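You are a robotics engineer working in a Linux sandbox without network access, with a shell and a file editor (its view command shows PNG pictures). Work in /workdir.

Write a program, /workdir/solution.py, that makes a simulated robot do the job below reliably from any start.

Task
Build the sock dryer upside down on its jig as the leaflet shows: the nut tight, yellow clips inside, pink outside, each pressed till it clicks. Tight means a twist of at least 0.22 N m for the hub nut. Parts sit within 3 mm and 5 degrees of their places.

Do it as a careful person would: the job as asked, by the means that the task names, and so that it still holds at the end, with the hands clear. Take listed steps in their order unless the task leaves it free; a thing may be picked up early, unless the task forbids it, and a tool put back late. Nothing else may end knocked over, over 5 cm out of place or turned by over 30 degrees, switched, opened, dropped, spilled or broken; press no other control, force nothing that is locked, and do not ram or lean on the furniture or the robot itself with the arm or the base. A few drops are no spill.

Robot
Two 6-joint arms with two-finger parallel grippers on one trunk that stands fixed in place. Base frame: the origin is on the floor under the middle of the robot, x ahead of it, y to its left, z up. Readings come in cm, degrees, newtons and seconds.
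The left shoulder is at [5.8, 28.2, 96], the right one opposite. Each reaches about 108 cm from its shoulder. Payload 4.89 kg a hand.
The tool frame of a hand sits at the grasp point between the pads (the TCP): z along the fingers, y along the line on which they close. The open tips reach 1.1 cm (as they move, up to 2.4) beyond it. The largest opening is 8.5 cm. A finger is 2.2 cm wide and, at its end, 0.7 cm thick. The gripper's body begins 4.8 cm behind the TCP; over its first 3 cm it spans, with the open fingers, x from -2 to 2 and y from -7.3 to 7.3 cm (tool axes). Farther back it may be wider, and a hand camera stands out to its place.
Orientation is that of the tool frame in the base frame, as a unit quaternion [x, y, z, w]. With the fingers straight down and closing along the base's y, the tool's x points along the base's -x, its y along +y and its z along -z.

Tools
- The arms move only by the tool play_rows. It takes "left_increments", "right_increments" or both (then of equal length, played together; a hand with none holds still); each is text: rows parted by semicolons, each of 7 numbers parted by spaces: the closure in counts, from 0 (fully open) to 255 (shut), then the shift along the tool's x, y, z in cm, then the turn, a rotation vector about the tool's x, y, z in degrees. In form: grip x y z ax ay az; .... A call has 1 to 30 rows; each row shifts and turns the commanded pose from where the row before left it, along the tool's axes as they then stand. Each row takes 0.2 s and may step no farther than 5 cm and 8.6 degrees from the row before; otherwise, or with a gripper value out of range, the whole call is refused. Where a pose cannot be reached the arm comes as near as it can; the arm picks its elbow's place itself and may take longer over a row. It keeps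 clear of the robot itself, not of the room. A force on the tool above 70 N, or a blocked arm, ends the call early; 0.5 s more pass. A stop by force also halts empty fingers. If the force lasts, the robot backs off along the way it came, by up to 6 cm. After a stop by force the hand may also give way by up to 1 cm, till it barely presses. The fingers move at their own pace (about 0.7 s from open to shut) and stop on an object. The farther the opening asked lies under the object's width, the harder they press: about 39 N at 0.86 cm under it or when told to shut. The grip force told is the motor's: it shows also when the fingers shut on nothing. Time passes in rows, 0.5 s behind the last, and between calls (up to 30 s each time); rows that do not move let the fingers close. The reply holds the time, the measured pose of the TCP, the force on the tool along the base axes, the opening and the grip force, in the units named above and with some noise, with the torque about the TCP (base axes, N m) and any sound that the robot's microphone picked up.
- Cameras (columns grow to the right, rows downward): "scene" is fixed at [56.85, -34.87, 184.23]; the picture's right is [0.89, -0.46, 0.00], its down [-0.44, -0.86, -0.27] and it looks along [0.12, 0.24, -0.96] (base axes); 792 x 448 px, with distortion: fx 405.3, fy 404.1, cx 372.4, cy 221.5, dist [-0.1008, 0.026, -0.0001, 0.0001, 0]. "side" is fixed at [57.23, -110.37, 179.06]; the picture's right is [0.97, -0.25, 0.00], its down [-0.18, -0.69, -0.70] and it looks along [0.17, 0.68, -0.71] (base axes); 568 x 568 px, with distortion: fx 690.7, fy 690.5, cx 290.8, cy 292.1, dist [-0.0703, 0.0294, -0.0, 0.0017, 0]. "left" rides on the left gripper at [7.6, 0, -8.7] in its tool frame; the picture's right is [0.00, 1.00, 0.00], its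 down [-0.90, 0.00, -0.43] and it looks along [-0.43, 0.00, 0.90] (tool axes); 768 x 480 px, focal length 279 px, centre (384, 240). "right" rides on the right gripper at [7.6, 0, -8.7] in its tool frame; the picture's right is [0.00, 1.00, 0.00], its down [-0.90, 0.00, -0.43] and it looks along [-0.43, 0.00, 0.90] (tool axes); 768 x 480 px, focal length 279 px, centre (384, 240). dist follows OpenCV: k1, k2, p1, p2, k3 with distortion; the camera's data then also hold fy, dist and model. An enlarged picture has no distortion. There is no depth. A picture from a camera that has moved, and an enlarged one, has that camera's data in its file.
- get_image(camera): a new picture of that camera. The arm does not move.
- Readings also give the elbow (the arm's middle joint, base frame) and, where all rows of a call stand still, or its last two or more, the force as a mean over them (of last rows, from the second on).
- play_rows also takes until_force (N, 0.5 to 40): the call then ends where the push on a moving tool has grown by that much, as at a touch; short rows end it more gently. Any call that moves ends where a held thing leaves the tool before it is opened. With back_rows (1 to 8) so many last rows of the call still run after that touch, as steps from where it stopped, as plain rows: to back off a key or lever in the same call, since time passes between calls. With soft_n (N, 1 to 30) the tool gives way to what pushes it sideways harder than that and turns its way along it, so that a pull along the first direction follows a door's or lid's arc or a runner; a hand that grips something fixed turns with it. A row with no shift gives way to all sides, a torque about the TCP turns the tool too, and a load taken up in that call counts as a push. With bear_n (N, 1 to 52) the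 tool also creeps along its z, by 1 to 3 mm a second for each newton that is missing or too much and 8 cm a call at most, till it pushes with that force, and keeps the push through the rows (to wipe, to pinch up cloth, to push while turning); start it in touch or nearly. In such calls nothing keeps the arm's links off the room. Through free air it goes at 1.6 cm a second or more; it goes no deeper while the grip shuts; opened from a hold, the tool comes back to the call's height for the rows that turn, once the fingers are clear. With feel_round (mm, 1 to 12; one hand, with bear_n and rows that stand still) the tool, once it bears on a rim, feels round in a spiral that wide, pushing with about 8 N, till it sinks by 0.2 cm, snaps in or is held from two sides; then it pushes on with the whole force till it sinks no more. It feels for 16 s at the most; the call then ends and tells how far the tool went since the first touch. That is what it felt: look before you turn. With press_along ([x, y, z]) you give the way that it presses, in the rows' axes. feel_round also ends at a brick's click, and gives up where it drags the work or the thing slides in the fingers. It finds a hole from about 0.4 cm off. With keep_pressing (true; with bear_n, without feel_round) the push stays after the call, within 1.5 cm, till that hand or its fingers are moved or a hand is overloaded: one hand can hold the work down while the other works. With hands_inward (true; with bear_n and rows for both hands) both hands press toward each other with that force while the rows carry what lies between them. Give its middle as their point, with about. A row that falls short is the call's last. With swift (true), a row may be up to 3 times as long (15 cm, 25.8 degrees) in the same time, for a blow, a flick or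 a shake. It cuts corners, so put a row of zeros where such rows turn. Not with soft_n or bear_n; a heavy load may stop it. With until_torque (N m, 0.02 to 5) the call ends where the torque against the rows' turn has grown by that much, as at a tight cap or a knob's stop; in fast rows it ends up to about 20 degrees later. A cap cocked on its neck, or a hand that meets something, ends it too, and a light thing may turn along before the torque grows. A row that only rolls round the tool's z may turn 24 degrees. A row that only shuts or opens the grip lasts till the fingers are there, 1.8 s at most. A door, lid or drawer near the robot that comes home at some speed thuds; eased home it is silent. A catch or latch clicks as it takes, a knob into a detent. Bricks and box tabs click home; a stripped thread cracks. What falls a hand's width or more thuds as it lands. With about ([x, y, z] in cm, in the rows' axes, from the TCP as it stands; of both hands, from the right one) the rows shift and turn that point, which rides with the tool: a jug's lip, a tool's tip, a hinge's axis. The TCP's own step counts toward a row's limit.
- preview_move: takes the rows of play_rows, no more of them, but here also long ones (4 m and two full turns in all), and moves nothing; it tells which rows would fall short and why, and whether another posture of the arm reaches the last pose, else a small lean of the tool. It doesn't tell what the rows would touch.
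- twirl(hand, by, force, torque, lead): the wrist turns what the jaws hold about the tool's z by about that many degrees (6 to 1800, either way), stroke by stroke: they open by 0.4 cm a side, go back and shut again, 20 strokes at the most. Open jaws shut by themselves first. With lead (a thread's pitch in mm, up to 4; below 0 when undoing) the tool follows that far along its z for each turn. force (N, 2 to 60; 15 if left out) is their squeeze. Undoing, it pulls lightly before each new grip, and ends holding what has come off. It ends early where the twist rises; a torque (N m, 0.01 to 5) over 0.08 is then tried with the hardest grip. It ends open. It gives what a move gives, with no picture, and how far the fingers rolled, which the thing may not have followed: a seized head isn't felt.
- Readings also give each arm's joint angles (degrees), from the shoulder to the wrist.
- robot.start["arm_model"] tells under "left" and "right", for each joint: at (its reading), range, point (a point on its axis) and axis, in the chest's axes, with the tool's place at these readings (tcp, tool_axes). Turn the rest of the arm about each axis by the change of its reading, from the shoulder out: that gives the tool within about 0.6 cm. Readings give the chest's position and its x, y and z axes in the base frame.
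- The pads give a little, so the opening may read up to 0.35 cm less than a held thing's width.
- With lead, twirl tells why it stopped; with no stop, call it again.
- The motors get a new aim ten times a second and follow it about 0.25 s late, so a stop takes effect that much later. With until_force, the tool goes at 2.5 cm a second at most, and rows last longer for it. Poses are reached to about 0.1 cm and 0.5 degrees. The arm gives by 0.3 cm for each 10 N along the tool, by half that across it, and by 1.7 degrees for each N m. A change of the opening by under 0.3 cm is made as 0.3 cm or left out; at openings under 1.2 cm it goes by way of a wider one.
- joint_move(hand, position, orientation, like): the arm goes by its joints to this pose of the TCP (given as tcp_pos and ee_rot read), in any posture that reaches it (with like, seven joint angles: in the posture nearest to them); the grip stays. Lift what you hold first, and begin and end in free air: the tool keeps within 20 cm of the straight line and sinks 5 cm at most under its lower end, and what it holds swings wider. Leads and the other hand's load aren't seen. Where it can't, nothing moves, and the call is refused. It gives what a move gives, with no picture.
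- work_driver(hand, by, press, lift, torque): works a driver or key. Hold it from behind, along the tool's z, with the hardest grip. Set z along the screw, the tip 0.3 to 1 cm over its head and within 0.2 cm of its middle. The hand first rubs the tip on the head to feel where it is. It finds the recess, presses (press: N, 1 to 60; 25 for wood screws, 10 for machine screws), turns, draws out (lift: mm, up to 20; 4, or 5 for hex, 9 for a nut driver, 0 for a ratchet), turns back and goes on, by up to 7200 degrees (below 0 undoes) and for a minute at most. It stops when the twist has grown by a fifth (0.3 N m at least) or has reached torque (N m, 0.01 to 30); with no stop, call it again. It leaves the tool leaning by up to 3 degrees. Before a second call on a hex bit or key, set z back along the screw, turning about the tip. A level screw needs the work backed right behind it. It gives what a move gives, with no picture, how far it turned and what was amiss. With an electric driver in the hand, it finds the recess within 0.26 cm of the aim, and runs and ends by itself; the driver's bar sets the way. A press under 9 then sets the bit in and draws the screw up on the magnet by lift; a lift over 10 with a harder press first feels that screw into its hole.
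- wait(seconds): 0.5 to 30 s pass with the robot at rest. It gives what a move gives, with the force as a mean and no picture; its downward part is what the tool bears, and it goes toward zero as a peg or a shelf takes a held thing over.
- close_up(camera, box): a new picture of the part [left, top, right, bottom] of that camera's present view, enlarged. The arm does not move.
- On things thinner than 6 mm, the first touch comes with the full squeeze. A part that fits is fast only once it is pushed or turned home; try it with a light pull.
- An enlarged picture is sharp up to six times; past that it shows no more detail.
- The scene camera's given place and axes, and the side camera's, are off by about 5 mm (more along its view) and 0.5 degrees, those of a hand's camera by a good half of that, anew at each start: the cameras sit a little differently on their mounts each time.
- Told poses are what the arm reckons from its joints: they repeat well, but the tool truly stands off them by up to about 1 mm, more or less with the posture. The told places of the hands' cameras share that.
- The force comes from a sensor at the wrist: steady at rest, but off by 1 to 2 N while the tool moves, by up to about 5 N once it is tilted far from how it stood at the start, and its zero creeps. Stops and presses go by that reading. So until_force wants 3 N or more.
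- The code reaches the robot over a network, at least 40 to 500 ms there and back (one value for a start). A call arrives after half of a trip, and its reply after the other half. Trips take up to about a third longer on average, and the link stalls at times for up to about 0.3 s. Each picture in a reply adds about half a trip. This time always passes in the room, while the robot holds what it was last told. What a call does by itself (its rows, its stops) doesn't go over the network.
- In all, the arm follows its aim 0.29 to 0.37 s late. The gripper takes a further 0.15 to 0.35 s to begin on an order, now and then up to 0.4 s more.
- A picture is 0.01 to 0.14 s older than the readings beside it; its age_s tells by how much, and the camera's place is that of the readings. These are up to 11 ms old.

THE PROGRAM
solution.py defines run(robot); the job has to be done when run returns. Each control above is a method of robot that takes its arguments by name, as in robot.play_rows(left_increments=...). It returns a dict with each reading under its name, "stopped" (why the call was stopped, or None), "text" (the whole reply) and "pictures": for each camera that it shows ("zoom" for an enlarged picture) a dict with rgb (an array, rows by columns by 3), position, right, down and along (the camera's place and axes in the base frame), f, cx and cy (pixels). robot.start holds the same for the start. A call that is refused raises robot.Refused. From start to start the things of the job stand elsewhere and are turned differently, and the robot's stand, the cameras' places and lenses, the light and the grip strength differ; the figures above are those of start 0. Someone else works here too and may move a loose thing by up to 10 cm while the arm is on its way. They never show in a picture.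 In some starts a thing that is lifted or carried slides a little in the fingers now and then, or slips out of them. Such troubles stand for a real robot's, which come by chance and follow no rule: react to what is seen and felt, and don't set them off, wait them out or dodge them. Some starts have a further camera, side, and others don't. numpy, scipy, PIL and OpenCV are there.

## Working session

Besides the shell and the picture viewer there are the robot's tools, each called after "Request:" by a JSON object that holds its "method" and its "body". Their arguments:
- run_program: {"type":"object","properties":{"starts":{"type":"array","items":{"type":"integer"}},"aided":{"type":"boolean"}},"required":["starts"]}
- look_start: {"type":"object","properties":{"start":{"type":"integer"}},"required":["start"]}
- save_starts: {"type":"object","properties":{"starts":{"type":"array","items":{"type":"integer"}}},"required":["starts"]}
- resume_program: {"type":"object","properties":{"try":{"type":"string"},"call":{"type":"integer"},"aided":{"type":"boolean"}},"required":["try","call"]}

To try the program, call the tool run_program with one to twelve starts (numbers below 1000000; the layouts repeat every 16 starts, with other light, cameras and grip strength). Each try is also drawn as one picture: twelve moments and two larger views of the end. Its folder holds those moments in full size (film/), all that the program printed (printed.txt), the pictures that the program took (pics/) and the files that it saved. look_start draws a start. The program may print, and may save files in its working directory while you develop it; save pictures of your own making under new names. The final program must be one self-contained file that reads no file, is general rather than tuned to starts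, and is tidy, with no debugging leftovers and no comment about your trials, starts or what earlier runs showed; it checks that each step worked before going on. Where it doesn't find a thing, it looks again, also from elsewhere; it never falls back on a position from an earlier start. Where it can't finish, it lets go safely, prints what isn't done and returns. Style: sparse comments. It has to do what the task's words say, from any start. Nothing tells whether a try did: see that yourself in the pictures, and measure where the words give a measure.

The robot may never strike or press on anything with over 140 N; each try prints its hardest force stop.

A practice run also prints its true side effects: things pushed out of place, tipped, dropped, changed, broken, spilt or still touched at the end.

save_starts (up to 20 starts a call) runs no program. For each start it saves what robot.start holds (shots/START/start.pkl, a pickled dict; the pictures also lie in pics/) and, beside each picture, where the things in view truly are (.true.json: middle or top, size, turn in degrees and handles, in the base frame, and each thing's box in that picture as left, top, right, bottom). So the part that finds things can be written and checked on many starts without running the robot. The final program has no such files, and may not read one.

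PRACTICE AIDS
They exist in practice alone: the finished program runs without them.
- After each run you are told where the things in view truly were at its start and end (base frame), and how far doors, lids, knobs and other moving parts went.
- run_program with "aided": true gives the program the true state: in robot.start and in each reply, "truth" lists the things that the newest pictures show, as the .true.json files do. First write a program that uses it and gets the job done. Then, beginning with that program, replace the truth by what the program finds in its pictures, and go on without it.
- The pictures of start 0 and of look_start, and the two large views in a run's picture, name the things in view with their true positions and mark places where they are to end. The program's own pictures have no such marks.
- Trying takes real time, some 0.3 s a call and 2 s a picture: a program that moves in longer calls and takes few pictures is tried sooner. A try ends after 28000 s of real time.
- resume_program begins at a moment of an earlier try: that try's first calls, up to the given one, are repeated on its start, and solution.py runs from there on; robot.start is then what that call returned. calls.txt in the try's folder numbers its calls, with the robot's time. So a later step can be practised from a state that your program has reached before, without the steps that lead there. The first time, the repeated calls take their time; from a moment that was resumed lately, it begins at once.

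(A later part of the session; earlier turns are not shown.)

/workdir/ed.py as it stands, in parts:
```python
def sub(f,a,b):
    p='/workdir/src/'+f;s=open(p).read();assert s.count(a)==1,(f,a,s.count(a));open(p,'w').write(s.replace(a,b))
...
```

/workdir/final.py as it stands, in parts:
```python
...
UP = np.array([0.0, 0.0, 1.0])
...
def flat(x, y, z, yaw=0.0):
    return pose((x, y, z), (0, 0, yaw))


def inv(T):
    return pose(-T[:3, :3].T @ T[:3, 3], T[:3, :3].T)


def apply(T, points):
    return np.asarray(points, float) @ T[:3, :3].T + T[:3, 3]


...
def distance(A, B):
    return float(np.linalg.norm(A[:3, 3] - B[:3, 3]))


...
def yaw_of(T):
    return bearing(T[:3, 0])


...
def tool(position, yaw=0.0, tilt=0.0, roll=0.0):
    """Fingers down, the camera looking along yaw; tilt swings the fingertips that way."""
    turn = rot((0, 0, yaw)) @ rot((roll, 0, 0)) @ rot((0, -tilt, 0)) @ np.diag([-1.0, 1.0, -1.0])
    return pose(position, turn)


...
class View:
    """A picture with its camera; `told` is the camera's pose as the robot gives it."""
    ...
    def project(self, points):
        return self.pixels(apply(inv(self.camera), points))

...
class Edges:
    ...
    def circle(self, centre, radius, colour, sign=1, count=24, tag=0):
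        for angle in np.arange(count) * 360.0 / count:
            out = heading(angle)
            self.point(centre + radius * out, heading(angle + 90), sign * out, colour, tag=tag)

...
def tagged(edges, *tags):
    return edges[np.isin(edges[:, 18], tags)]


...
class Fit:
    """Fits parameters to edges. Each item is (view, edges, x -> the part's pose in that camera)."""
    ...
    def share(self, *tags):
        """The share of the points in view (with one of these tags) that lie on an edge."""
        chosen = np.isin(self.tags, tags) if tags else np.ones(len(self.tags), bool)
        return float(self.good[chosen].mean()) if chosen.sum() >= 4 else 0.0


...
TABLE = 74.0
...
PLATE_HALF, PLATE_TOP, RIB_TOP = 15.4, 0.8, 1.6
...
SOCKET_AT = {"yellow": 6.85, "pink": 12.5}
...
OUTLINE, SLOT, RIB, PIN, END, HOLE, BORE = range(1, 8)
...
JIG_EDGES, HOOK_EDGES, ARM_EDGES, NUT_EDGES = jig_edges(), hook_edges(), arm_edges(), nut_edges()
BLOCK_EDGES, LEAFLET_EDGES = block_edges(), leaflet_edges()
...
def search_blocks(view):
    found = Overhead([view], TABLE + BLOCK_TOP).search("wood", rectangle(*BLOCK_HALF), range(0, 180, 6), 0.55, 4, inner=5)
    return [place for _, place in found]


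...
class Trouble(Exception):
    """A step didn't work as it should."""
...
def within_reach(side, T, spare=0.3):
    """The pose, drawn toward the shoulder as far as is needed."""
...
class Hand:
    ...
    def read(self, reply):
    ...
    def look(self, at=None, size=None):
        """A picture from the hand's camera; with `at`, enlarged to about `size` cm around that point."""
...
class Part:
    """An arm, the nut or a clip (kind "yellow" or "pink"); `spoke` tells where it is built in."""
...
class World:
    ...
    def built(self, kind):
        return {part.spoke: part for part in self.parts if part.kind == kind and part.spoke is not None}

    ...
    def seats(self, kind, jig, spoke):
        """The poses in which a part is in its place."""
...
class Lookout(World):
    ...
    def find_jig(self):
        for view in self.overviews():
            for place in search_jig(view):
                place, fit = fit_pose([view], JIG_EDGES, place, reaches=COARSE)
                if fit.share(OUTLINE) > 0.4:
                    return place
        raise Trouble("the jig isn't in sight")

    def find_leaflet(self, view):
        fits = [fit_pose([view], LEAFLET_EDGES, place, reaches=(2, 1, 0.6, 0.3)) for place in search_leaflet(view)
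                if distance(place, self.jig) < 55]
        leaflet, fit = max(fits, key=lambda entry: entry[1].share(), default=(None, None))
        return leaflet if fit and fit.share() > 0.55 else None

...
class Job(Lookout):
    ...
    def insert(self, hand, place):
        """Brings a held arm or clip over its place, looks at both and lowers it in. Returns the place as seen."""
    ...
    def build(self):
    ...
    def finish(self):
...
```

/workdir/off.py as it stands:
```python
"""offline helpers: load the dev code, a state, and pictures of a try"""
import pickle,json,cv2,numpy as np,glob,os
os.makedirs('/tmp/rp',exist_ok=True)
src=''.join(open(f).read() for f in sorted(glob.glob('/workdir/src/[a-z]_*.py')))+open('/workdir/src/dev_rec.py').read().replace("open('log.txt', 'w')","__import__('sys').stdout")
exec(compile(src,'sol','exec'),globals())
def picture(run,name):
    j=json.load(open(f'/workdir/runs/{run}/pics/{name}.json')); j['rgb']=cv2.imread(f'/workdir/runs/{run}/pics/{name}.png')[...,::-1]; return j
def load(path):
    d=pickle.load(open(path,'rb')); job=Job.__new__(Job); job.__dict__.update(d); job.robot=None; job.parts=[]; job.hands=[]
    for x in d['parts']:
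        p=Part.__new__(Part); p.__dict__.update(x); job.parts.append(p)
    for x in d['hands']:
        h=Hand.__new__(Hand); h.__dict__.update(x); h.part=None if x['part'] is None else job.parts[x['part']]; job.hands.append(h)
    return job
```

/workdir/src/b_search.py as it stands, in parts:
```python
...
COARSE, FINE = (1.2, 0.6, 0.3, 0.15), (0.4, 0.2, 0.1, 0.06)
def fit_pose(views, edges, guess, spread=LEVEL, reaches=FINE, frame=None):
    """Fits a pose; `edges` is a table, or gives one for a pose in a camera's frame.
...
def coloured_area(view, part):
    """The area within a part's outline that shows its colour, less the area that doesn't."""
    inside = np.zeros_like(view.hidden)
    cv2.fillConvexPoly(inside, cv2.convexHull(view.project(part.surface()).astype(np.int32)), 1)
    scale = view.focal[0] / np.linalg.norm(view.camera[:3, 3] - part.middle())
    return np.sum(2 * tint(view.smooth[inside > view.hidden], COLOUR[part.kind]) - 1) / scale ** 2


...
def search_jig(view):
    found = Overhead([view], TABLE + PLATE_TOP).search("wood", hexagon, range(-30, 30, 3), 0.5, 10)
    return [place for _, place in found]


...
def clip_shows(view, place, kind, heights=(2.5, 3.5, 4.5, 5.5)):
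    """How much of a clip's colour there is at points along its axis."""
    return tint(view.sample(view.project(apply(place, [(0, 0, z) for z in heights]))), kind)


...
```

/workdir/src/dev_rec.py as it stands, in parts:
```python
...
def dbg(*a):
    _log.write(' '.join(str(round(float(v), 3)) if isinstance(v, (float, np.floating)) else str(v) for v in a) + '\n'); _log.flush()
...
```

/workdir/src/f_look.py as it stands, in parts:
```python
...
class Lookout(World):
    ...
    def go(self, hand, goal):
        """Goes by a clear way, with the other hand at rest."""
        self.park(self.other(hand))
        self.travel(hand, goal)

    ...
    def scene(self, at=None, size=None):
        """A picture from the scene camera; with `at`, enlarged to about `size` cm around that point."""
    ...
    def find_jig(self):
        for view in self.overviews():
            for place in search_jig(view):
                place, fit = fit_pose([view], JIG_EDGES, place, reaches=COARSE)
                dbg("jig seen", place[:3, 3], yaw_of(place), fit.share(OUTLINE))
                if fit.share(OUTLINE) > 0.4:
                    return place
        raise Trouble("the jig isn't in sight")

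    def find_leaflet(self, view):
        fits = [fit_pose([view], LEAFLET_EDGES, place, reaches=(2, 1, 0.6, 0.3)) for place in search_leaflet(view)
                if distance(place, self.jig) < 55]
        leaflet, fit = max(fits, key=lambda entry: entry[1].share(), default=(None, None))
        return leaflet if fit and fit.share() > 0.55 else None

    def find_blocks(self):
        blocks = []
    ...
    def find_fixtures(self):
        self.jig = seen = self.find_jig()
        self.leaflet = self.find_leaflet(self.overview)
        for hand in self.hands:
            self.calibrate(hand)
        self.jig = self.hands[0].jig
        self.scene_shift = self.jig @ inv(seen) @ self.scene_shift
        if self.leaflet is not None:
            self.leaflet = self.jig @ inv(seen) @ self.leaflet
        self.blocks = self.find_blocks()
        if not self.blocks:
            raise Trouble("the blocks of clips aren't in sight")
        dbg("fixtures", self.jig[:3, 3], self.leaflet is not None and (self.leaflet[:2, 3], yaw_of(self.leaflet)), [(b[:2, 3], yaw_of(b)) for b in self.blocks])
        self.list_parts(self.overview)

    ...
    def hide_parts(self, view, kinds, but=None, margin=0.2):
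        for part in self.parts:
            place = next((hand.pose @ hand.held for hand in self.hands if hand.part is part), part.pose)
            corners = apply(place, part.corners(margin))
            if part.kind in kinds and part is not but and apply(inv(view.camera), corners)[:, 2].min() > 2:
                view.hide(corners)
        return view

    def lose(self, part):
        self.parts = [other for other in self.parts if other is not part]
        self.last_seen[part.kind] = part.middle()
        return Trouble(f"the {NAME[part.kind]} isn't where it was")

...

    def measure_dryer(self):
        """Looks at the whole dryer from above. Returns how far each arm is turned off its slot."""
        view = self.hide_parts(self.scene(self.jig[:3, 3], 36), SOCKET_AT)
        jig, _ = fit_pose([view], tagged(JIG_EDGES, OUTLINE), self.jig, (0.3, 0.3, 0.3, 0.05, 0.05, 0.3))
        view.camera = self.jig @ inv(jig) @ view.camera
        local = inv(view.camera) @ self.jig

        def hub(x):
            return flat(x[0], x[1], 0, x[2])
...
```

```bash
cd /workdir && grep -n -A32 "^def coloured_area" src/*.py; grep -n -A26 "^def colour_map\|^def hue_mask\|^def is_colour\|^def strength\|^def colourness" src/*.py; grep -n "coloured_area" src/*.py; ls runs/061_start135/pics | head -30; cat src/b_search.py | head -120
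```

```text
src/b_search.py:98:def coloured_area(view, part):
src/b_search.py-99-    """The area within a part's outline that shows its colour, less the area that doesn't."""
src/b_search.py-100-    inside = np.zeros_like(view.hidden)
src/b_search.py-101-    cv2.fillConvexPoly(inside, cv2.convexHull(view.project(part.surface()).astype(np.int32)), 1)
src/b_search.py-102-    scale = view.focal[0] / np.linalg.norm(view.camera[:3, 3] - part.middle())
src/b_search.py-103-    return np.sum(2 * tint(view.smooth[inside > view.hidden], COLOUR[part.kind]) - 1) / scale ** 2
src/b_search.py-104-
src/b_search.py-105-
src/b_search.py-106-def best_fit(views, kind, guesses, spread, frame_of, rounds=(COARSE, FINE), edges=None, rate=rating):
src/b_search.py-107-    """Fits a part from each of some rough guesses, and gives the best pose with its fit."""
src/b_search.py-108-    fits = []
src/b_search.py-109-    for guess in guesses:
src/b_search.py-110-        for reaches in rounds:
src/b_search.py-111-            guess, fit = fit_pose(views, edges or part_edges(kind), guess, spread, reaches, frame_of(guess))
src/b_search.py-112-        fits.append((guess, fit))
src/b_search.py-113-    return max(fits, key=lambda entry: rate(kind, *entry), default=(None, None))
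src/b_search.py-114-
src/b_search.py-115-
src/b_search.py-116-def arm_outline(local):
src/b_search.py-117-    """An arm's outline from any side, with the holes that face the camera."""
src/b_search.py-118-    eye = inv(local)[:3, 3] - (ARM_MIDDLE, 0, 0.6)
src/b_search.py-119-    above = eye[2] / np.linalg.norm(eye)
src/b_search.py-120-    holes = tagged(ARM_EDGES, *(HOLE, BORE) * int(abs(above) > 0.4))
src/b_search.py-121-    holes[:, 2] *= above > 0
src/b_search.py-122-    return np.vstack([ARM_SOLID.outline(local, TEAL), holes])
src/b_search.py-123-
src/b_search.py-124-
src/b_search.py-125-def part_edges(kind, without=None):
src/b_search.py-126-    def arm(local):
src/b_search.py-127-        _, side, height = inv(local)[:3, 3]
src/b_search.py-128-        return ARM_EDGES if height > abs(side) else arm_outline(local)
src/b_search.py-129-
src/b_search.py-130-    def clip(local):
src/b_search.py:98:def coloured_area(view, part):
src/b_search.py:251:        areas = [coloured_area(view, Part(kind, place)) for view in views if kind in COLOUR]
src/f_look.py:310:        areas, swings = zip(*(max((coloured_area(view, Part("arm", seat @ flat(0, 0, 0, swing))), swing)
000_left.json
000_left.png
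000_right.json
000_right.png
000_scene.json
000_scene.png
000_side.json
000_side.png
003_scene.json
003_scene.png
005_left.json
005_left.png
009_right.json
009_right.png
013_left.json
013_left.png
016_left.json
016_left.png
019_left.json
019_left.png
021_left.json
021_left.png
025_right.json
025_right.png
028_right.json
028_right.png
031_right.json
031_right.png
033_right.json
033_right.png


# ---------------------------------------------------------------- searching the table

WORK_MIDDLE, WORK_HALF = (85.0, 0.0), (42.0, 80.0)


def tint(rgb, name):
    """How much of the named colour each pixel has, from 0 to 1."""
    r, g, b = np.moveaxis(rgb, -1, 0)
    mean = (r + g + b) / 3 + 10
    if name == "white":
        return np.log(np.minimum(np.minimum(r, g), b) + 10)
    amount, low, high = {"teal": (np.minimum(g, b) - r - 0.7 * np.abs(b - g), 0.05, 0.3),
                         "wood": (r - b, 0.12, 0.35),
                         "yellow": (np.minimum(1.5 * g - 0.5 * r - b, 2 * (r - b)), 0.2, 0.42),
                         "pink": (r + b - 2 * g, 0.25, 0.55)}[name]
    return np.clip((amount / mean - low) / (high - low), 0, 1)


def hexagon(u, v):
    return np.max([np.abs(u * x + v * y) for x, y, _ in map(heading, (0, 60, 120))], 0) - PLATE_HALF


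def rectangle(half_u, half_v):
    return lambda u, v: np.maximum(np.abs(u) - half_u, np.abs(v) - half_v)


class Overhead:
    """Pictures redrawn as seen from above, on a level plane at the given height."""

    CELL = 0.25

    def __init__(self, views, height, middle=WORK_MIDDLE, half=WORK_HALF):
        axes = [np.arange(middle[k] - half[k], middle[k] + half[k], self.CELL) for k in (0, 1)]
        self.points = np.stack(np.meshgrid(*axes, [height], indexing="ij"), -1)[:, :, 0]
        self.seen = np.array([view.shows(view.project(self.points)) & (apply(inv(view.camera), self.points)[..., 2] > 2)
                              for view in views])
        self.rgb = np.array([view.sample(view.project(self.points)) for view in views])

    def amount(self, colour):
        seen = self.seen.sum(0)
        amount = np.sum(tint(self.rgb, colour) * self.seen, 0) / np.maximum(seen, min(2, len(self.seen)))
        if colour == "white" and seen.any():
            amount[seen == 0] = np.median(amount[seen > 0])
        return amount.astype(np.float32)

    def search(self, colour, shape, yaws, least, apart, inner=2.0, gap=0.4, outer=1.0):
        """Places (score, pose) where a shape has more of the colour than its surroundings, the best first.

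        `shape` gives the distance outside its outline for coordinates along and across it.
        """
        amount, grid = self.amount(colour), np.arange(-100, 101) * self.CELL
        x, y = np.meshgrid(grid, grid, indexing="ij")
        scores = []
        for yaw in yaws:
            c, s, _ = heading(yaw)
            outside = shape(c * x + s * y, c * y - s * x)
            rim, ring = (outside > -inner) & (outside < -0.1), (outside > gap) & (outside < gap + outer)
            size = int(np.abs(np.argwhere(ring) - 100).max())
            kernel = (rim / rim.sum() - ring / ring.sum())[100 - size:101 + size, 100 - size:101 + size]
            scores.append(cv2.filter2D(amount, -1, kernel.astype(np.float32), borderType=cv2.BORDER_REPLICATE))
        best, turn, found = np.max(scores, 0), np.argmax(scores, 0), []
        while best.max() > least and len(found) < 30:
            cell = np.unravel_index(np.argmax(best), best.shape)
            place = flat(*self.points[cell][:2], TABLE, yaws[turn[cell]])
            found.append((float(best[cell]), place))
            local = apply(inv(place), self.points)
            best[shape(local[..., 0], local[..., 1]) < apart] = -1
        return found


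LEVEL = (1, 1, 0.02, 0.05, 0.05, 5)
COARSE, FINE = (1.2, 0.6, 0.3, 0.15), (0.4, 0.2, 0.1, 0.06)


def fit_pose(views, edges, guess, spread=LEVEL, reaches=FINE, frame=None):
    """Fits a pose; `edges` is a table, or gives one for a pose in a camera's frame.

    `spread` tells how far the guess may be off along and round the axes of `frame`, or else its own.
    """
    frame = guess if frame is None else frame
    inner = inv(frame) @ guess
    items = [(view, edges(inv(view.camera) @ guess) if callable(edges) else edges,
              lambda x, outer=inv(view.camera) @ frame: outer @ pose(x[:3], x[3:]) @ inner) for view in views]
    fit = Fit(items, np.zeros(6), spread, reaches)
    return frame @ pose(fit.x[:3], fit.x[3:]) @ inner, fit


def rating(kind, place, fit):
    """How well a fit agrees with its pictures. A clip's peg must show its colour."""
    score = np.sum(fit.good) - 1.5 * np.sum(~fit.good)
    if kind in SOCKET_AT:
        score += 15 * max(clip_shows(view, place, kind, (0.1, 0.4)).min() for view, _, _ in fit.items)
    return score


def coloured_area(view, part):
    """The area within a part's outline that shows its colour, less the area that doesn't."""
    inside = np.zeros_like(view.hidden)
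    cv2.fillConvexPoly(inside, cv2.convexHull(view.project(part.surface()).astype(np.int32)), 1)
    scale = view.focal[0] / np.linalg.norm(view.camera[:3, 3] - part.middle())
    return np.sum(2 * tint(view.smooth[inside > view.hidden], COLOUR[part.kind]) - 1) / scale ** 2


def best_fit(views, kind, guesses, spread, frame_of, rounds=(COARSE, FINE), edges=None, rate=rating):
    """Fits a part from each of some rough guesses, and gives the best pose with its fit."""
    fits = []
    for guess in guesses:
        for reaches in rounds:
            guess, fit = fit_pose(views, edges or part_edges(kind), guess, spread, reaches, frame_of(guess))
        fits.append((guess, fit))
    return max(fits, key=lambda entry: rate(kind, *entry), default=(None, None))


def arm_outline(local):
    """An arm's outline from any side, with the holes that face the camera."""
    eye = inv(local)[:3, 3] - (ARM_MIDDLE, 0, 0.6)
    above = eye[2] / np.linalg.norm(eye)
    holes = tagged(ARM_EDGES, *(HOLE, BORE) * int(abs(above) > 0.4))
```

View /workdir/v/s.png

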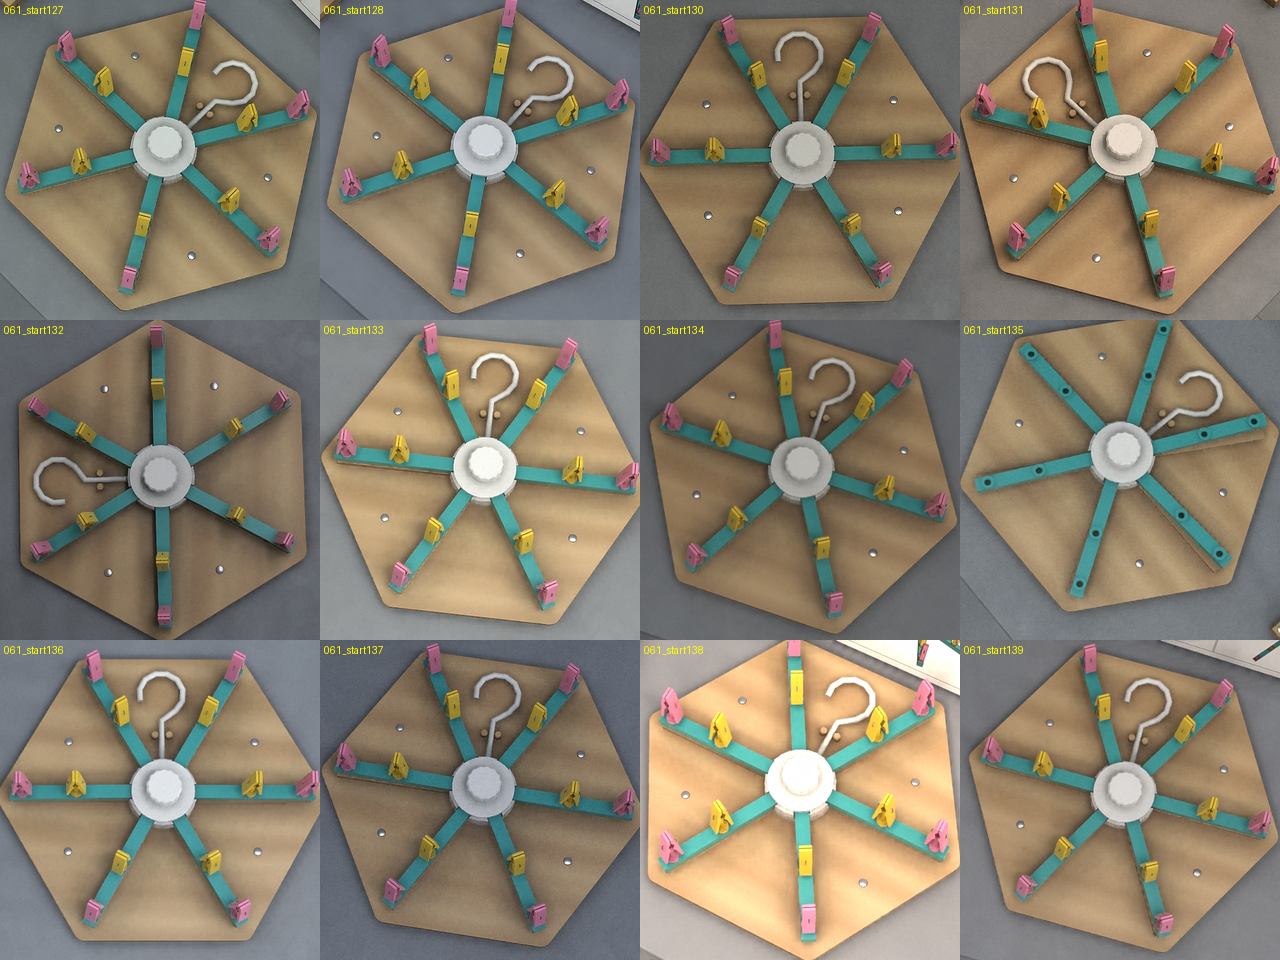

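```bash
cd /workdir && cat > /tmp/d1.py <<'E'
import sys; sys.path.insert(0,'/workdir')
from off import *
np.set_printoptions(precision=2,suppress=True,linewidth=160)
v=View(picture('061_start135','003_scene'))
for place in search_jig(v):
    p,fit=fit_pose([v],JIG_EDGES,place,reaches=COARSE)
    print(place[:3,3],yaw_of(place),p[:3,3],yaw_of(p),fit.share(OUTLINE),fit.share())
    img=v.rgb.copy().astype(np.uint8)
    img=cv2.resize(img,None,fx=3,fy=3,interpolation=cv2.INTER_CUBIC)
    for u in v.project(apply(p,JIG_EDGES[:,:3])): cv2.circle(img,tuple(((u+.5)*3).astype(int)),1,(255,0,0),-1)
    cv2.imwrite('v/a.png',img[400:1150,800:1750,::-1]); break
E
python3 /tmp/d1.py; head -40 runs/061_start135/calls.txt; grep -n -A14 "^def search_jig" src/b_search.py
```

```text
[78.  2. 74.] 0.0 [77.96  1.99 74.  ] -0.09595203635746992 0.19444444444444445 0.7033898305084746
1 2.1 s play_rows
2 4.0 s play_rows
3 4.1 s get_image
4 7.3 s play_rows
5 7.4 s get_image
6 10.6 s play_rows
7 13.6 s play_rows
8 13.8 s get_image
9 18.0 s play_rows
10 22.9 s play_rows
11 23.1 s get_image
12 26.6 s play_rows
13 26.8 s get_image
14 30.4 s play_rows
15 30.5 s get_image
16 33.8 s play_rows
17 33.9 s get_image
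18 39.3 s play_rows
19 44.2 s play_rows
20 44.3 s get_image
21 47.9 s play_rows
22 48.0 s get_image
23 51.6 s play_rows
24 51.7 s get_image
25 55.1 s play_rows
26 55.2 s get_image
27 60.5 s play_rows
28 60.6 s get_image
29 65.5 s play_rows
30 65.7 s close_up
31 69.8 s play_rows
32 69.9 s close_up
33 70.9 s play_rows
34 72.6 s play_rows
35 72.7 s close_up
36 74.5 s play_rows
37 75.6 s play_rows
38 75.7 s close_up
39 79.3 s play_rows
40 79.4 s get_image
137:def search_jig(view):
138-    found = Overhead([view], TABLE + PLATE_TOP).search("wood", hexagon, range(-30, 30, 3), 0.5, 10)
139-    return [place for _, place in found]
140-
141-
142-def search_blocks(view):
143-    found = Overhead([view], TABLE + BLOCK_TOP).search("wood", rectangle(*BLOCK_HALF), range(0, 180, 6), 0.55, 4, inner=5)
144-    return [place for _, place in found]
145-
146-
147-def search_leaflet(view):
148-    def foot(u, v):
149-        return np.maximum(np.where(u > 4, u, -u), np.abs(v) - LEAFLET_HALF)
150-
151-    found = Overhead([view], TABLE).search("white", foot, range(-45, 46, 3), 0.15, 4, inner=3)
```

View /workdir/v/a.png

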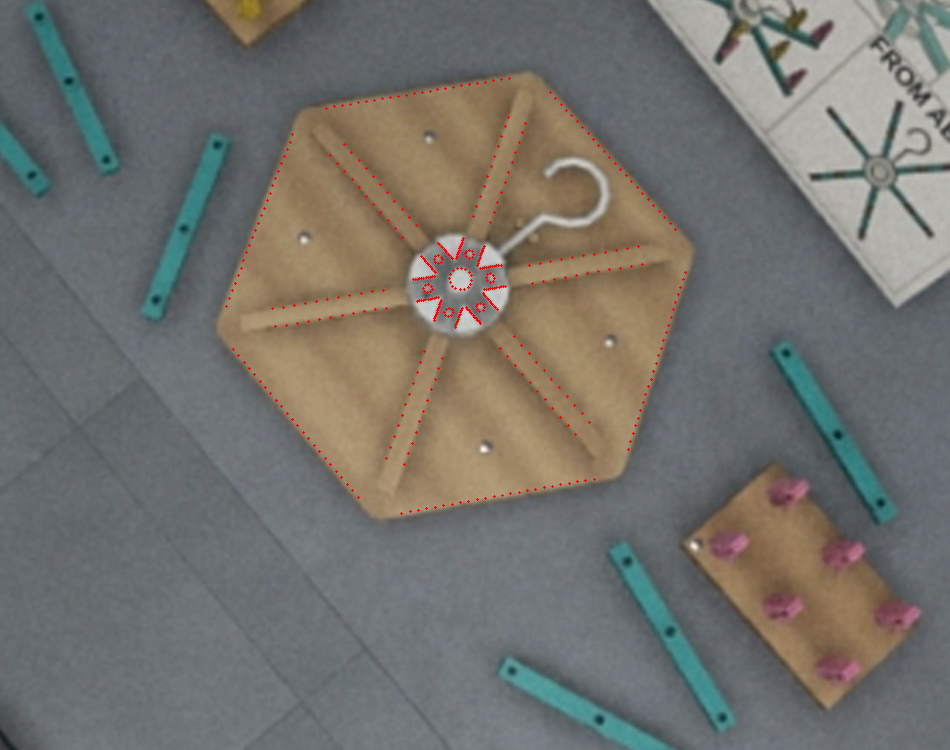

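```bash
cd /workdir && cp -r src src_bak13 && cp final.py final_061.py && grep -n -A30 "def look(" src/c_hand.py && cat t1.py t2.py mk.sh && cat > /tmp/d2.py <<'E'
import sys; sys.path.insert(0,'/workdir')
from off import *
import off
from multiprocessing import Pool
np.set_printoptions(precision=2,suppress=True,linewidth=160)
off.dbg=lambda *a:0
ADRIFT=(2,2,1,0.05,0.05,1)
def one(run):
    names=sorted(os.path.basename(f)[:-4] for f in glob.glob(f'/workdir/runs/{run}/pics/*_scene.png'))
    if len(names)<2: return None
    v=View(picture(run,names[1]))
    ps=search_jig(v)
    if not ps: return (run,None)
    p,fit=fit_pose([v],JIG_EDGES,ps[0],reaches=COARSE)
    p2,fit2=fit_pose([v],JIG_EDGES,p,ADRIFT,COARSE)
    true=flat(78.25+5*round((p[0,3]-78.25)/5),1+5*round((p[1,3]-1)/5),TABLE)
    p3,fit3=fit_pose([v],tagged(JIG_EDGES,OUTLINE),true,ADRIFT,(4,2.5)+COARSE)
    job=Job.__new__(Job); job.jig=true
    res=[]
    for shift in (true@inv(p), true@inv(p3)):
        v.camera=shift@v.told
        l=job.find_leaflet(v)
        b=[fit_pose([v], tagged(BLOCK_EDGES, OUTLINE), q, reaches=COARSE) for q in search_blocks(v)]
        b=[(q,f.share()) for q,f in b if distance(q,true)>PLATE_HALF]
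        res.append((l is not None, sorted([s for q,s in b])[-2:], [q[:2,3]-true[:2,3] for q,s in b if s>0.4]))
    return run,fit.share(OUTLINE),fit2.share(OUTLINE),fit3.share(),p[:3,3]-true[:3,3],p2[:3,3]-true[:3,3],p3[:3,3]-true[:3,3],res
if __name__=='__main__':
    runs={}
    for d in sorted(glob.glob('/workdir/runs/0[3-6]*_start*')):
        if glob.glob(d+'/pics/00[2-4]_scene.png'): runs[d.split('start')[1]]=os.path.basename(d)
    R=[r for r in Pool(4).map(one,list(runs.values())) if r]
    pickle.dump(R,open('/tmp/d2.pkl','wb'))
    print(len(R),[r for r in R if r[1] is None]); R=[r for r in R if r[1] is not None]
    for k in (1,2,3): print(k,np.sort([r[k] for r in R])[:10])
    print('z',np.percentile([r[6][2] for r in R],(0,5,50,95,100)),'xy',np.percentile([np.hypot(*r[4][:2]) for r in R],(50,95,100)))
    print('p2-p3',np.percentile([np.abs(r[5]-r[6]).max() for r in R],(50,95,100)))
    for k in (0,1):
        print('leaflet',sum(r[7][k][0] for r in R),'blocks',np.sort([min(r[7][k][1]) for r in R])[:8])
        d=np.array([b for r in R for b in r[7][k][2]]); d[:,1]=np.abs(d[:,1]); print(d.mean(0),d.std(0),len(d))
E
time python3 /tmp/d2.py
```

```text
180:    def look(self, at=None, size=None):
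181-        """A picture from the hand's camera; with `at`, enlarged to about `size` cm around that point."""
182-        if size is None:
183-            picture = self.robot.get_image(camera=self.side)["pictures"][self.side]
184-        else:
185-            local = apply(inv(self.pose @ self.mount() @ self.correction), at)
186-            half = np.clip(0.5 * size * self.focal / local[2] * np.array([1.6, 1.0]), (64, 40), self.centre)
187-            middle = np.clip(self.centre + self.focal * local[:2] / local[2], half, 2 * self.centre - half)
188-            box = [int(v) for v in np.concatenate([middle - half, middle + half])]
189-            picture = self.robot.close_up(camera=self.side, box=box)["pictures"]["zoom"]
190-        view = View(picture, self.correction)
191-        self.mounts.append(inv(self.pose) @ view.told)
192-        self.pose = view.told @ inv(self.mount())
193-        for corners in finger_corners(self.width):
194-            view.hide(apply(self.pose, corners))
195-        return view
196-
197-    def mount(self):
198-        turn = Rotation.from_matrix([T[:3, :3] for T in self.mounts]).mean().as_matrix()
199-        return pose(np.median([T[:3, 3] for T in self.mounts], 0), turn)
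def main(robot):
    job=Job(robot)
    job.build();job.finish()
def main(robot):
    job=restore(robot,STATE)
    job.recover()
    job.build();job.finish()
#!/bin/bash
# usage: mk.sh main.py [state.pkl]
cd /workdir
cat src/[a-z]_*.py src/dev_rec.py > solution.py
if [ -n "$2" ]; then echo "STATE='$(base64 -w0 $2)'" >> solution.py; fi
cat $1 >> solution.py
python3 -m py_compile solution.py
104 []
1 [0.   0.   0.19 0.36 0.52 0.72 0.81 0.81 0.83 0.85]
2 [0.96 0.96 0.97 0.97 0.97 0.97 0.97 0.97 0.97 0.98]
3 [0.95 0.96 0.97 0.97 0.97 0.97 0.97 0.97 0.98 0.98]
z [-1.96 -0.87 -0.05  1.14  1.62] xy [0.82 1.69 1.91]
p2-p3 [0.02 0.04 0.1 ]
leaflet 104 blocks [0.6  0.68 0.71 0.71 0.71 0.72 0.72 0.72]
[ 4.53 31.58] [0.06 0.16] 208
leaflet 104 blocks [0.7  0.7  0.71 0.71 0.72 0.72 0.73 0.74]
[ 4.52 31.56] [0.04 0.04] 208
real	1m38.375s
user	3m4.466s
sys	0m7.795s
```

```bash
cd /workdir && cat ed.py && cat > /tmp/e.py <<'E'
from ed import *
p='src/f_look.py'
s=open(p).read()
def rep(a,b):
    global s
    assert s.count(a)==1,a
    s=s.replace(a,b)
rep('''                dbg("jig seen", place[:3, 3], yaw_of(place), fit.share(OUTLINE))
                if fit.share(OUTLINE) > 0.4:
                    return place
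        raise Trouble("the jig isn't in sight")
''','''                dbg("jig seen", place[:3, 3], yaw_of(place), fit.share(OUTLINE))
                if fit_pose([view], JIG_EDGES, place, ADRIFT, COARSE)[1].share(OUTLINE) > 0.4:
                    return place
        raise Trouble("the jig isn't in sight")

    def align_scene(self):
        """Corrects the scene camera's place, so that it shows the jig where the hands have found it."""
        seen, fit = fit_pose([self.scene()], tagged(JIG_EDGES, OUTLINE), self.jig, ADRIFT, (4, 2.5) + COARSE)
        dbg("align", fit.x, fit.share())
        if fit.share() > 0.4:
            self.scene_shift = self.jig @ inv(seen) @ self.scene_shift
''')
rep('''        self.jig = seen = self.find_jig()
''','''        self.jig = self.find_jig()
''')
rep('''        self.scene_shift = self.jig @ inv(seen) @ self.scene_shift
        if self.leaflet is not None:
            self.leaflet = self.jig @ inv(seen) @ self.leaflet
        self.blocks = self.find_blocks()
''','''        self.align_scene()
        self.blocks = self.find_blocks()
        leaflet = self.find_leaflet(self.overview)
        self.leaflet = self.leaflet if leaflet is None else leaflet
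''')
a=s.index('    def measure_dryer(self):')
s=s[:a]+'''    def dryer_views(self):
        """Pictures of the whole dryer: the scene camera's and then, as long as more are wanted, the hands'."""
        hub = self.jig[:3, 3]
        yield self.scene(hub, 36)
        for hand in self.hands:
            self.go(hand, within_reach(hand.side, tool(hub + 32 * UP)))
            yield hand.look(hub, 38)

    def fit_dryer(self, view):
        """Each arm's pose and how far it is turned off its slot, or None if the picture doesn't show six arms."""
        jig, _ = fit_pose([view], tagged(JIG_EDGES, OUTLINE), self.jig, (0.3, 0.3, 0.3, 0.05, 0.05, 0.3))
        view.camera = self.jig @ inv(jig) @ view.camera
        local = inv(view.camera) @ self.jig

        def hub(x):
            return flat(x[0], x[1], 0, x[2])

        def arm(x, k):
            return self.seats("arm", hub(x), SPOKES[k])[0] @ flat(0, 0, 0, x[3 + k])

        sides = tagged(ARM_EDGES[ARM_EDGES[:, 0] > 2.2], OUTLINE, END)
        items = [(view, HOOK_EDGES, lambda x: local @ hub(x)),
                 (view, NUT_EDGES, lambda x: local @ self.seats("nut", hub(x), 0)[0])]
        items += [(view, sides, lambda x, k=k: local @ arm(x, k)) for k in range(6)]
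        areas, swings = zip(*(max((coloured_area(view, Part("arm", seat @ flat(0, 0, 0, swing))), swing)
                                  for swing in np.arange(-9, 9.1, 0.5))
                              for spoke in SPOKES for seat in self.seats("arm", self.jig, spoke)))
        fit = Fit(items, (0, 0, 0) + swings, [0.2, 0.2, 2] + [3] * 6, FINE)
        dbg("dryer", fit.x, np.array([fit.good[fit.owners == k].mean() for k in range(8)]), min(areas), (inv(self.jig) @ jig)[:3, 3])
        if fit.share() < 0.4 or min(areas) < -8:
            return None
        return {spoke: (self.jig @ arm(fit.x, k), fit.x[3 + k]) for k, spoke in enumerate(SPOKES)}

    def measure_dryer(self):
        """Looks at the whole dryer from above. Returns how far each arm is turned off its slot."""
        for view in self.dryer_views():
            arms = self.fit_dryer(self.hide_parts(view, SOCKET_AT))
            if arms:
                break
        else:
            raise Trouble("the dryer doesn't look as it should")
        for spoke, (place, _) in arms.items():
            self.built("arm")[spoke].pose = place
        for kind in SOCKET_AT:
            for spoke, clip in self.built(kind).items():
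                clip.pose = self.seats(kind, self.jig, spoke)[0]
                if clip_shows(view, clip.pose, kind).max() < 0.3:
                    raise self.lose(clip)
        return {spoke: swing for spoke, (_, swing) in arms.items()}
'''
open(p,'w').write(s)
p='src/b_search.py'; s=open(p).read()
rep('LEVEL = (1, 1, 0.02, 0.05, 0.05, 5)\n','LEVEL, ADRIFT = (1, 1, 0.02, 0.05, 0.05, 5), (2, 2, 1, 0.05, 0.05, 1)\n')
open(p,'w').write(s)
E
PYTHONPATH=. python3 /tmp/e.py && cat > t9.py <<'E'
def main(robot):
    job=Job(robot)
    plain=job.measure_dryer
    def both():
        for view in job.dryer_views():
            arms=job.fit_dryer(job.hide_parts(view, SOCKET_AT))
            print("CMP", arms and np.round([s for _,s in arms.values()],2), np.round([clip_shows(view,job.seats(k,job.jig,s)[0],k).max() for k in SOCKET_AT for s in job.built(k)],1))
        return plain()
    job.measure_dryer=both
    global checkpoint
    checkpoint=lambda job:0
    job.build();job.finish()
E
./mk.sh t9.py
```

```text
def sub(f,a,b):
    p='/workdir/src/'+f;s=open(p).read();assert s.count(a)==1,(f,a,s.count(a));open(p,'w').write(s.replace(a,b))
def between(f,a,b,new):
    p='/workdir/src/'+f;s=open(p).read();i=s.index(a);j=s.index(b,i) if b else len(s);open(p,'w').write(s[:i]+new+s[j:])
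```

Request:
{"method": "run_program", "body": {"starts": [135]}}

```text
start 135: the program ran to its end; ended at 1032 s after 505 calls; force stops 0; side effects: none; picture: runs/062_start135/film.png
truly, at the start (base frame, cm): dryer arm middle [66.4, 31.0, 74.7], turned 76.0 degrees; dryer arm middle [73.5, -27.3, 74.7], turned 80.0 degrees; dryer arm middle [59.9, 33.2, 74.7], turned -90.0 degrees; dryer arm middle [92.1, -24.2, 74.7], turned -100.0 degrees; dryer arm middle [66.2, 17.1, 74.7], turned -150.0 degrees; dryer arm middle [65.7, -28.0, 74.7], turned -69.0 degrees; hub nut middle [82.0, 47.2, 75.2], turned -93.0 degrees; yellow sock clip middle [80.0, 38.0, 78.0], turned -90.0 degrees; yellow sock clip middle [80.0, 32.5, 78.0], turned -90.0 degrees; yellow sock clip middle [80.0, 27.0, 78.0], turned -90.0 degrees; yellow sock clip middle [85.6, 38.0, 78.0], turned -90.0 degrees; yellow sock clip middle [85.6, 32.5, 78.0], turned -90.0 degrees; yellow sock clip middle [85.6, 27.0, 78.0], turned -90.0 degrees; pink sock clip middle [80.0, -25.0, 78.0], turned -90.0 degrees; pink sock clip middle [80.0, -30.5, 78.0], turned -90.0 degrees; pink sock clip middle [80.0, -36.0, 78.0], turned -90.0 degrees
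truly, at the end (base frame, cm): dryer arm middle [85.8, -3.4, 76.3], turned -30.0 degrees; dryer arm middle [70.6, 5.4, 76.3], turned 150.0 degrees; dryer arm middle [70.6, -3.4, 76.3], turned -149.0 degrees; dryer arm middle [78.4, 9.8, 76.3], turned 90.0 degrees; dryer arm middle [85.9, 5.4, 76.3], turned 30.0 degrees; dryer arm middle [78.2, -7.7, 76.3], turned -90.0 degrees; hub nut middle [78.3, 1.0, 78.0], turned -131.0 degrees; yellow sock clip middle [70.3, 5.6, 79.4], turned -30.0 degrees; yellow sock clip middle [78.4, 10.1, 79.4], turned -89.0 degrees; yellow sock clip middle [86.1, -3.5, 79.4], turned 150.0 degrees; yellow sock clip middle [70.4, -3.6, 79.4], turned 30.0 degrees; yellow sock clip middle [78.2, -8.0, 79.4], turned 89.0 degrees; yellow sock clip middle [86.2, 5.5, 79.4], turned -148.0 degrees; pink sock clip middle [90.9, -6.4, 79.4], turned 149.0 degrees; pink sock clip middle [78.2, -13.6, 79.4], turned 90.0 degrees; pink sock clip middle [65.5, 8.4, 79.4], turned -30.0 degrees
CMP [ 0.07  4.84  0.2   0.54  0.5  -0.19] []
CMP [0.12 4.98 0.3  0.66 0.67 0.02] []
CMP [ 0.06  4.96  0.24  0.62  0.59 -0.01] []
CMP [ 0.11  0.67  0.25  0.5   0.31 -0.26] []
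CMP [ 0.06  0.7   0.23  0.59  0.46 -0.11] []
CMP [0.26 0.89 0.37 0.71 0.63 0.1 ] []
CMP [ 0.03  0.6   0.16  0.48  0.33 -0.28] []
CMP [0.39 1.05 0.5  0.88 0.81 0.24] []
CMP [-0.04  0.66  0.12  0.55  0.45 -0.11] []
CMP [-1.02 -0.72  0.49  0.71 -0.37 -0.3 ] [1. 1. 1. 1. 1. 1. 1. 1. 1. 1. 1. 1.]
CMP [-1.05 -0.7   0.44  0.77 -0.18 -0.07] [1. 1. 1. 1. 1. 1. 1. 1. 1. 1. 1. 1.]
CMP [-1.05 -0.54  0.59  1.    0.07  0.15] [1. 1. 1. 1. 1. 1. 1. 1. 1. 1. 1. 1.]
CMP [-0.21 -0.75  0.46  0.68 -0.42 -0.4 ] [1. 1. 1. 1. 1. 1. 1. 1. 1. 1. 1. 1.]
CMP [-0.04 -0.58  0.53  0.89 -0.18  0.07] [1. 1. 1. 1. 1. 1. 1. 1. 1. 1. 1. 1.]
CMP [-0.1  -0.68  0.48  0.87 -0.14 -0.  ] [1. 1. 1. 1. 1. 1. 1. 1. 1. 1. 1. 1.]
The dryer is built.
```

```bash
cd /workdir && python3 fin.py && cp final.py solution.py && python3 -m py_compile solution.py && wc -l solution.py && grep -n -i -E "dbg|debug|trial|start [0-9]|run [0-9]|truth|open\(|pickle|imwrite|\.save|checkpoint" solution.py; diff final_061.py solution.py; tail -8 solution.py; ls runs | tail -3
```

```text
lines 2148 once: ['Exception', 'callable', 'map', 'next', 'run', 'str'] longest 127 over 130: 0
2148 solution.py
494c494
< LEVEL = (1, 1, 0.02, 0.05, 0.05, 5)
---
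> LEVEL, ADRIFT = (1, 1, 0.02, 0.05, 0.05, 5), (2, 2, 1, 0.05, 0.05, 1)
1372c1372
<                 if fit.share(OUTLINE) > 0.4:
---
>                 if fit_pose([view], JIG_EDGES, place, ADRIFT, COARSE)[1].share(OUTLINE) > 0.4:
1375a1376,1381
>     def align_scene(self):
>         """Corrects the scene camera's place, so that it shows the jig where the hands have found it."""
>         seen, fit = fit_pose([self.scene()], tagged(JIG_EDGES, OUTLINE), self.jig, ADRIFT, (4, 2.5) + COARSE)
>         if fit.share() > 0.4:
>             self.scene_shift = self.jig @ inv(seen) @ self.scene_shift
> 
1394c1400
<         self.jig = seen = self.find_jig()
---
>         self.jig = self.find_jig()
1399,1401c1405
<         self.scene_shift = self.jig @ inv(seen) @ self.scene_shift
<         if self.leaflet is not None:
<             self.leaflet = self.jig @ inv(seen) @ self.leaflet
---
>         self.align_scene()
1402a1407,1408
>         leaflet = self.find_leaflet(self.overview)
>         self.leaflet = self.leaflet if leaflet is None else leaflet
1570,1572c1576,1585
<     def measure_dryer(self):
<         """Looks at the whole dryer from above. Returns how far each arm is turned off its slot."""
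<         view = self.hide_parts(self.scene(self.jig[:3, 3], 36), SOCKET_AT)
---
>     def dryer_views(self):
>         """Pictures of the whole dryer: the scene camera's and then, as long as more are wanted, the hands'."""
>         hub = self.jig[:3, 3]
>         yield self.scene(hub, 36)
>         for hand in self.hands:
>             self.go(hand, within_reach(hand.side, tool(hub + 32 * UP)))
>             yield hand.look(hub, 38)
> 
>     def fit_dryer(self, view):
>         """Each arm's pose and how far it is turned off its slot, or None if the picture doesn't show six arms."""
1591a1605,1614
>             return None
>         return {spoke: (self.jig @ arm(fit.x, k), fit.x[3 + k]) for k, spoke in enumerate(SPOKES)}
> 
>     def measure_dryer(self):
>         """Looks at the whole dryer from above. Returns how far each arm is turned off its slot."""
>         for view in self.dryer_views():
>             arms = self.fit_dryer(self.hide_parts(view, SOCKET_AT))
>             if arms:
>                 break
>         else:
1593,1594c1616,1617
<         for k, spoke in enumerate(SPOKES):
<             self.built("arm")[spoke].pose = self.jig @ arm(fit.x, k)
---
>         for spoke, (place, _) in arms.items():
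>             self.built("arm")[spoke].pose = place
1600c1623
<         return dict(zip(SPOKES, fit.x[3:]))
---
>         return {spoke: swing for spoke, (_, swing) in arms.items()}


def run(robot):
    job = Job(robot)
    try:
        job.build()
    finally:
        job.finish()
061_start138
061_start139
062_start135
```

```bash
cd /workdir && cat > /tmp/e.py <<'E'
from ed import *
sub('f_look.py','''                place, fit = fit_pose([view], JIG_EDGES, place, reaches=COARSE)
                dbg("jig seen", place[:3, 3], yaw_of(place), fit.share(OUTLINE))
''','''                place, _ = fit_pose([view], JIG_EDGES, place, reaches=COARSE)
''')
E
PYTHONPATH=. python3 /tmp/e.py && python3 fin.py && cp final.py solution.py && python3 -m py_compile solution.py && sed -n 1366,1412p solution.py && md5sum solution.py
```

```text
lines 2148 once: ['Exception', 'callable', 'map', 'next', 'run', 'str'] longest 127 over 130: 0
                yield hand.look()

    def find_jig(self):
        for view in self.overviews():
            for place in search_jig(view):
                place, _ = fit_pose([view], JIG_EDGES, place, reaches=COARSE)
                if fit_pose([view], JIG_EDGES, place, ADRIFT, COARSE)[1].share(OUTLINE) > 0.4:
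                    return place
        raise Trouble("the jig isn't in sight")

    def align_scene(self):
        """Corrects the scene camera's place, so that it shows the jig where the hands have found it."""
        seen, fit = fit_pose([self.scene()], tagged(JIG_EDGES, OUTLINE), self.jig, ADRIFT, (4, 2.5) + COARSE)
        if fit.share() > 0.4:
            self.scene_shift = self.jig @ inv(seen) @ self.scene_shift

    def find_leaflet(self, view):
        fits = [fit_pose([view], LEAFLET_EDGES, place, reaches=(2, 1, 0.6, 0.3)) for place in search_leaflet(view)
                if distance(place, self.jig) < 55]
        leaflet, fit = max(fits, key=lambda entry: entry[1].share(), default=(None, None))
        return leaflet if fit and fit.share() > 0.55 else None

    def find_blocks(self):
        blocks = []
        for view in self.overviews():
            for place in search_blocks(view):
                place, fit = fit_pose([view], tagged(BLOCK_EDGES, OUTLINE), place, reaches=COARSE)
                if fit.share() > 0.4 and all(distance(place, other) > PLATE_HALF for other in blocks + [self.jig]):
                    blocks.append(place)
            if len(blocks) >= len(SOCKET_AT):
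                break
        return blocks

    def find_fixtures(self):
        self.jig = self.find_jig()
        self.leaflet = self.find_leaflet(self.overview)
        for hand in self.hands:
            self.calibrate(hand)
        self.jig = self.hands[0].jig
        self.align_scene()
        self.blocks = self.find_blocks()
        leaflet = self.find_leaflet(self.overview)
        self.leaflet = self.leaflet if leaflet is None else leaflet
        if not self.blocks:
            raise Trouble("the blocks of clips aren't in sight")
        self.list_parts(self.overview)

d1dead6f55bb0dcc77707b81e41ac25f  solution.py
```

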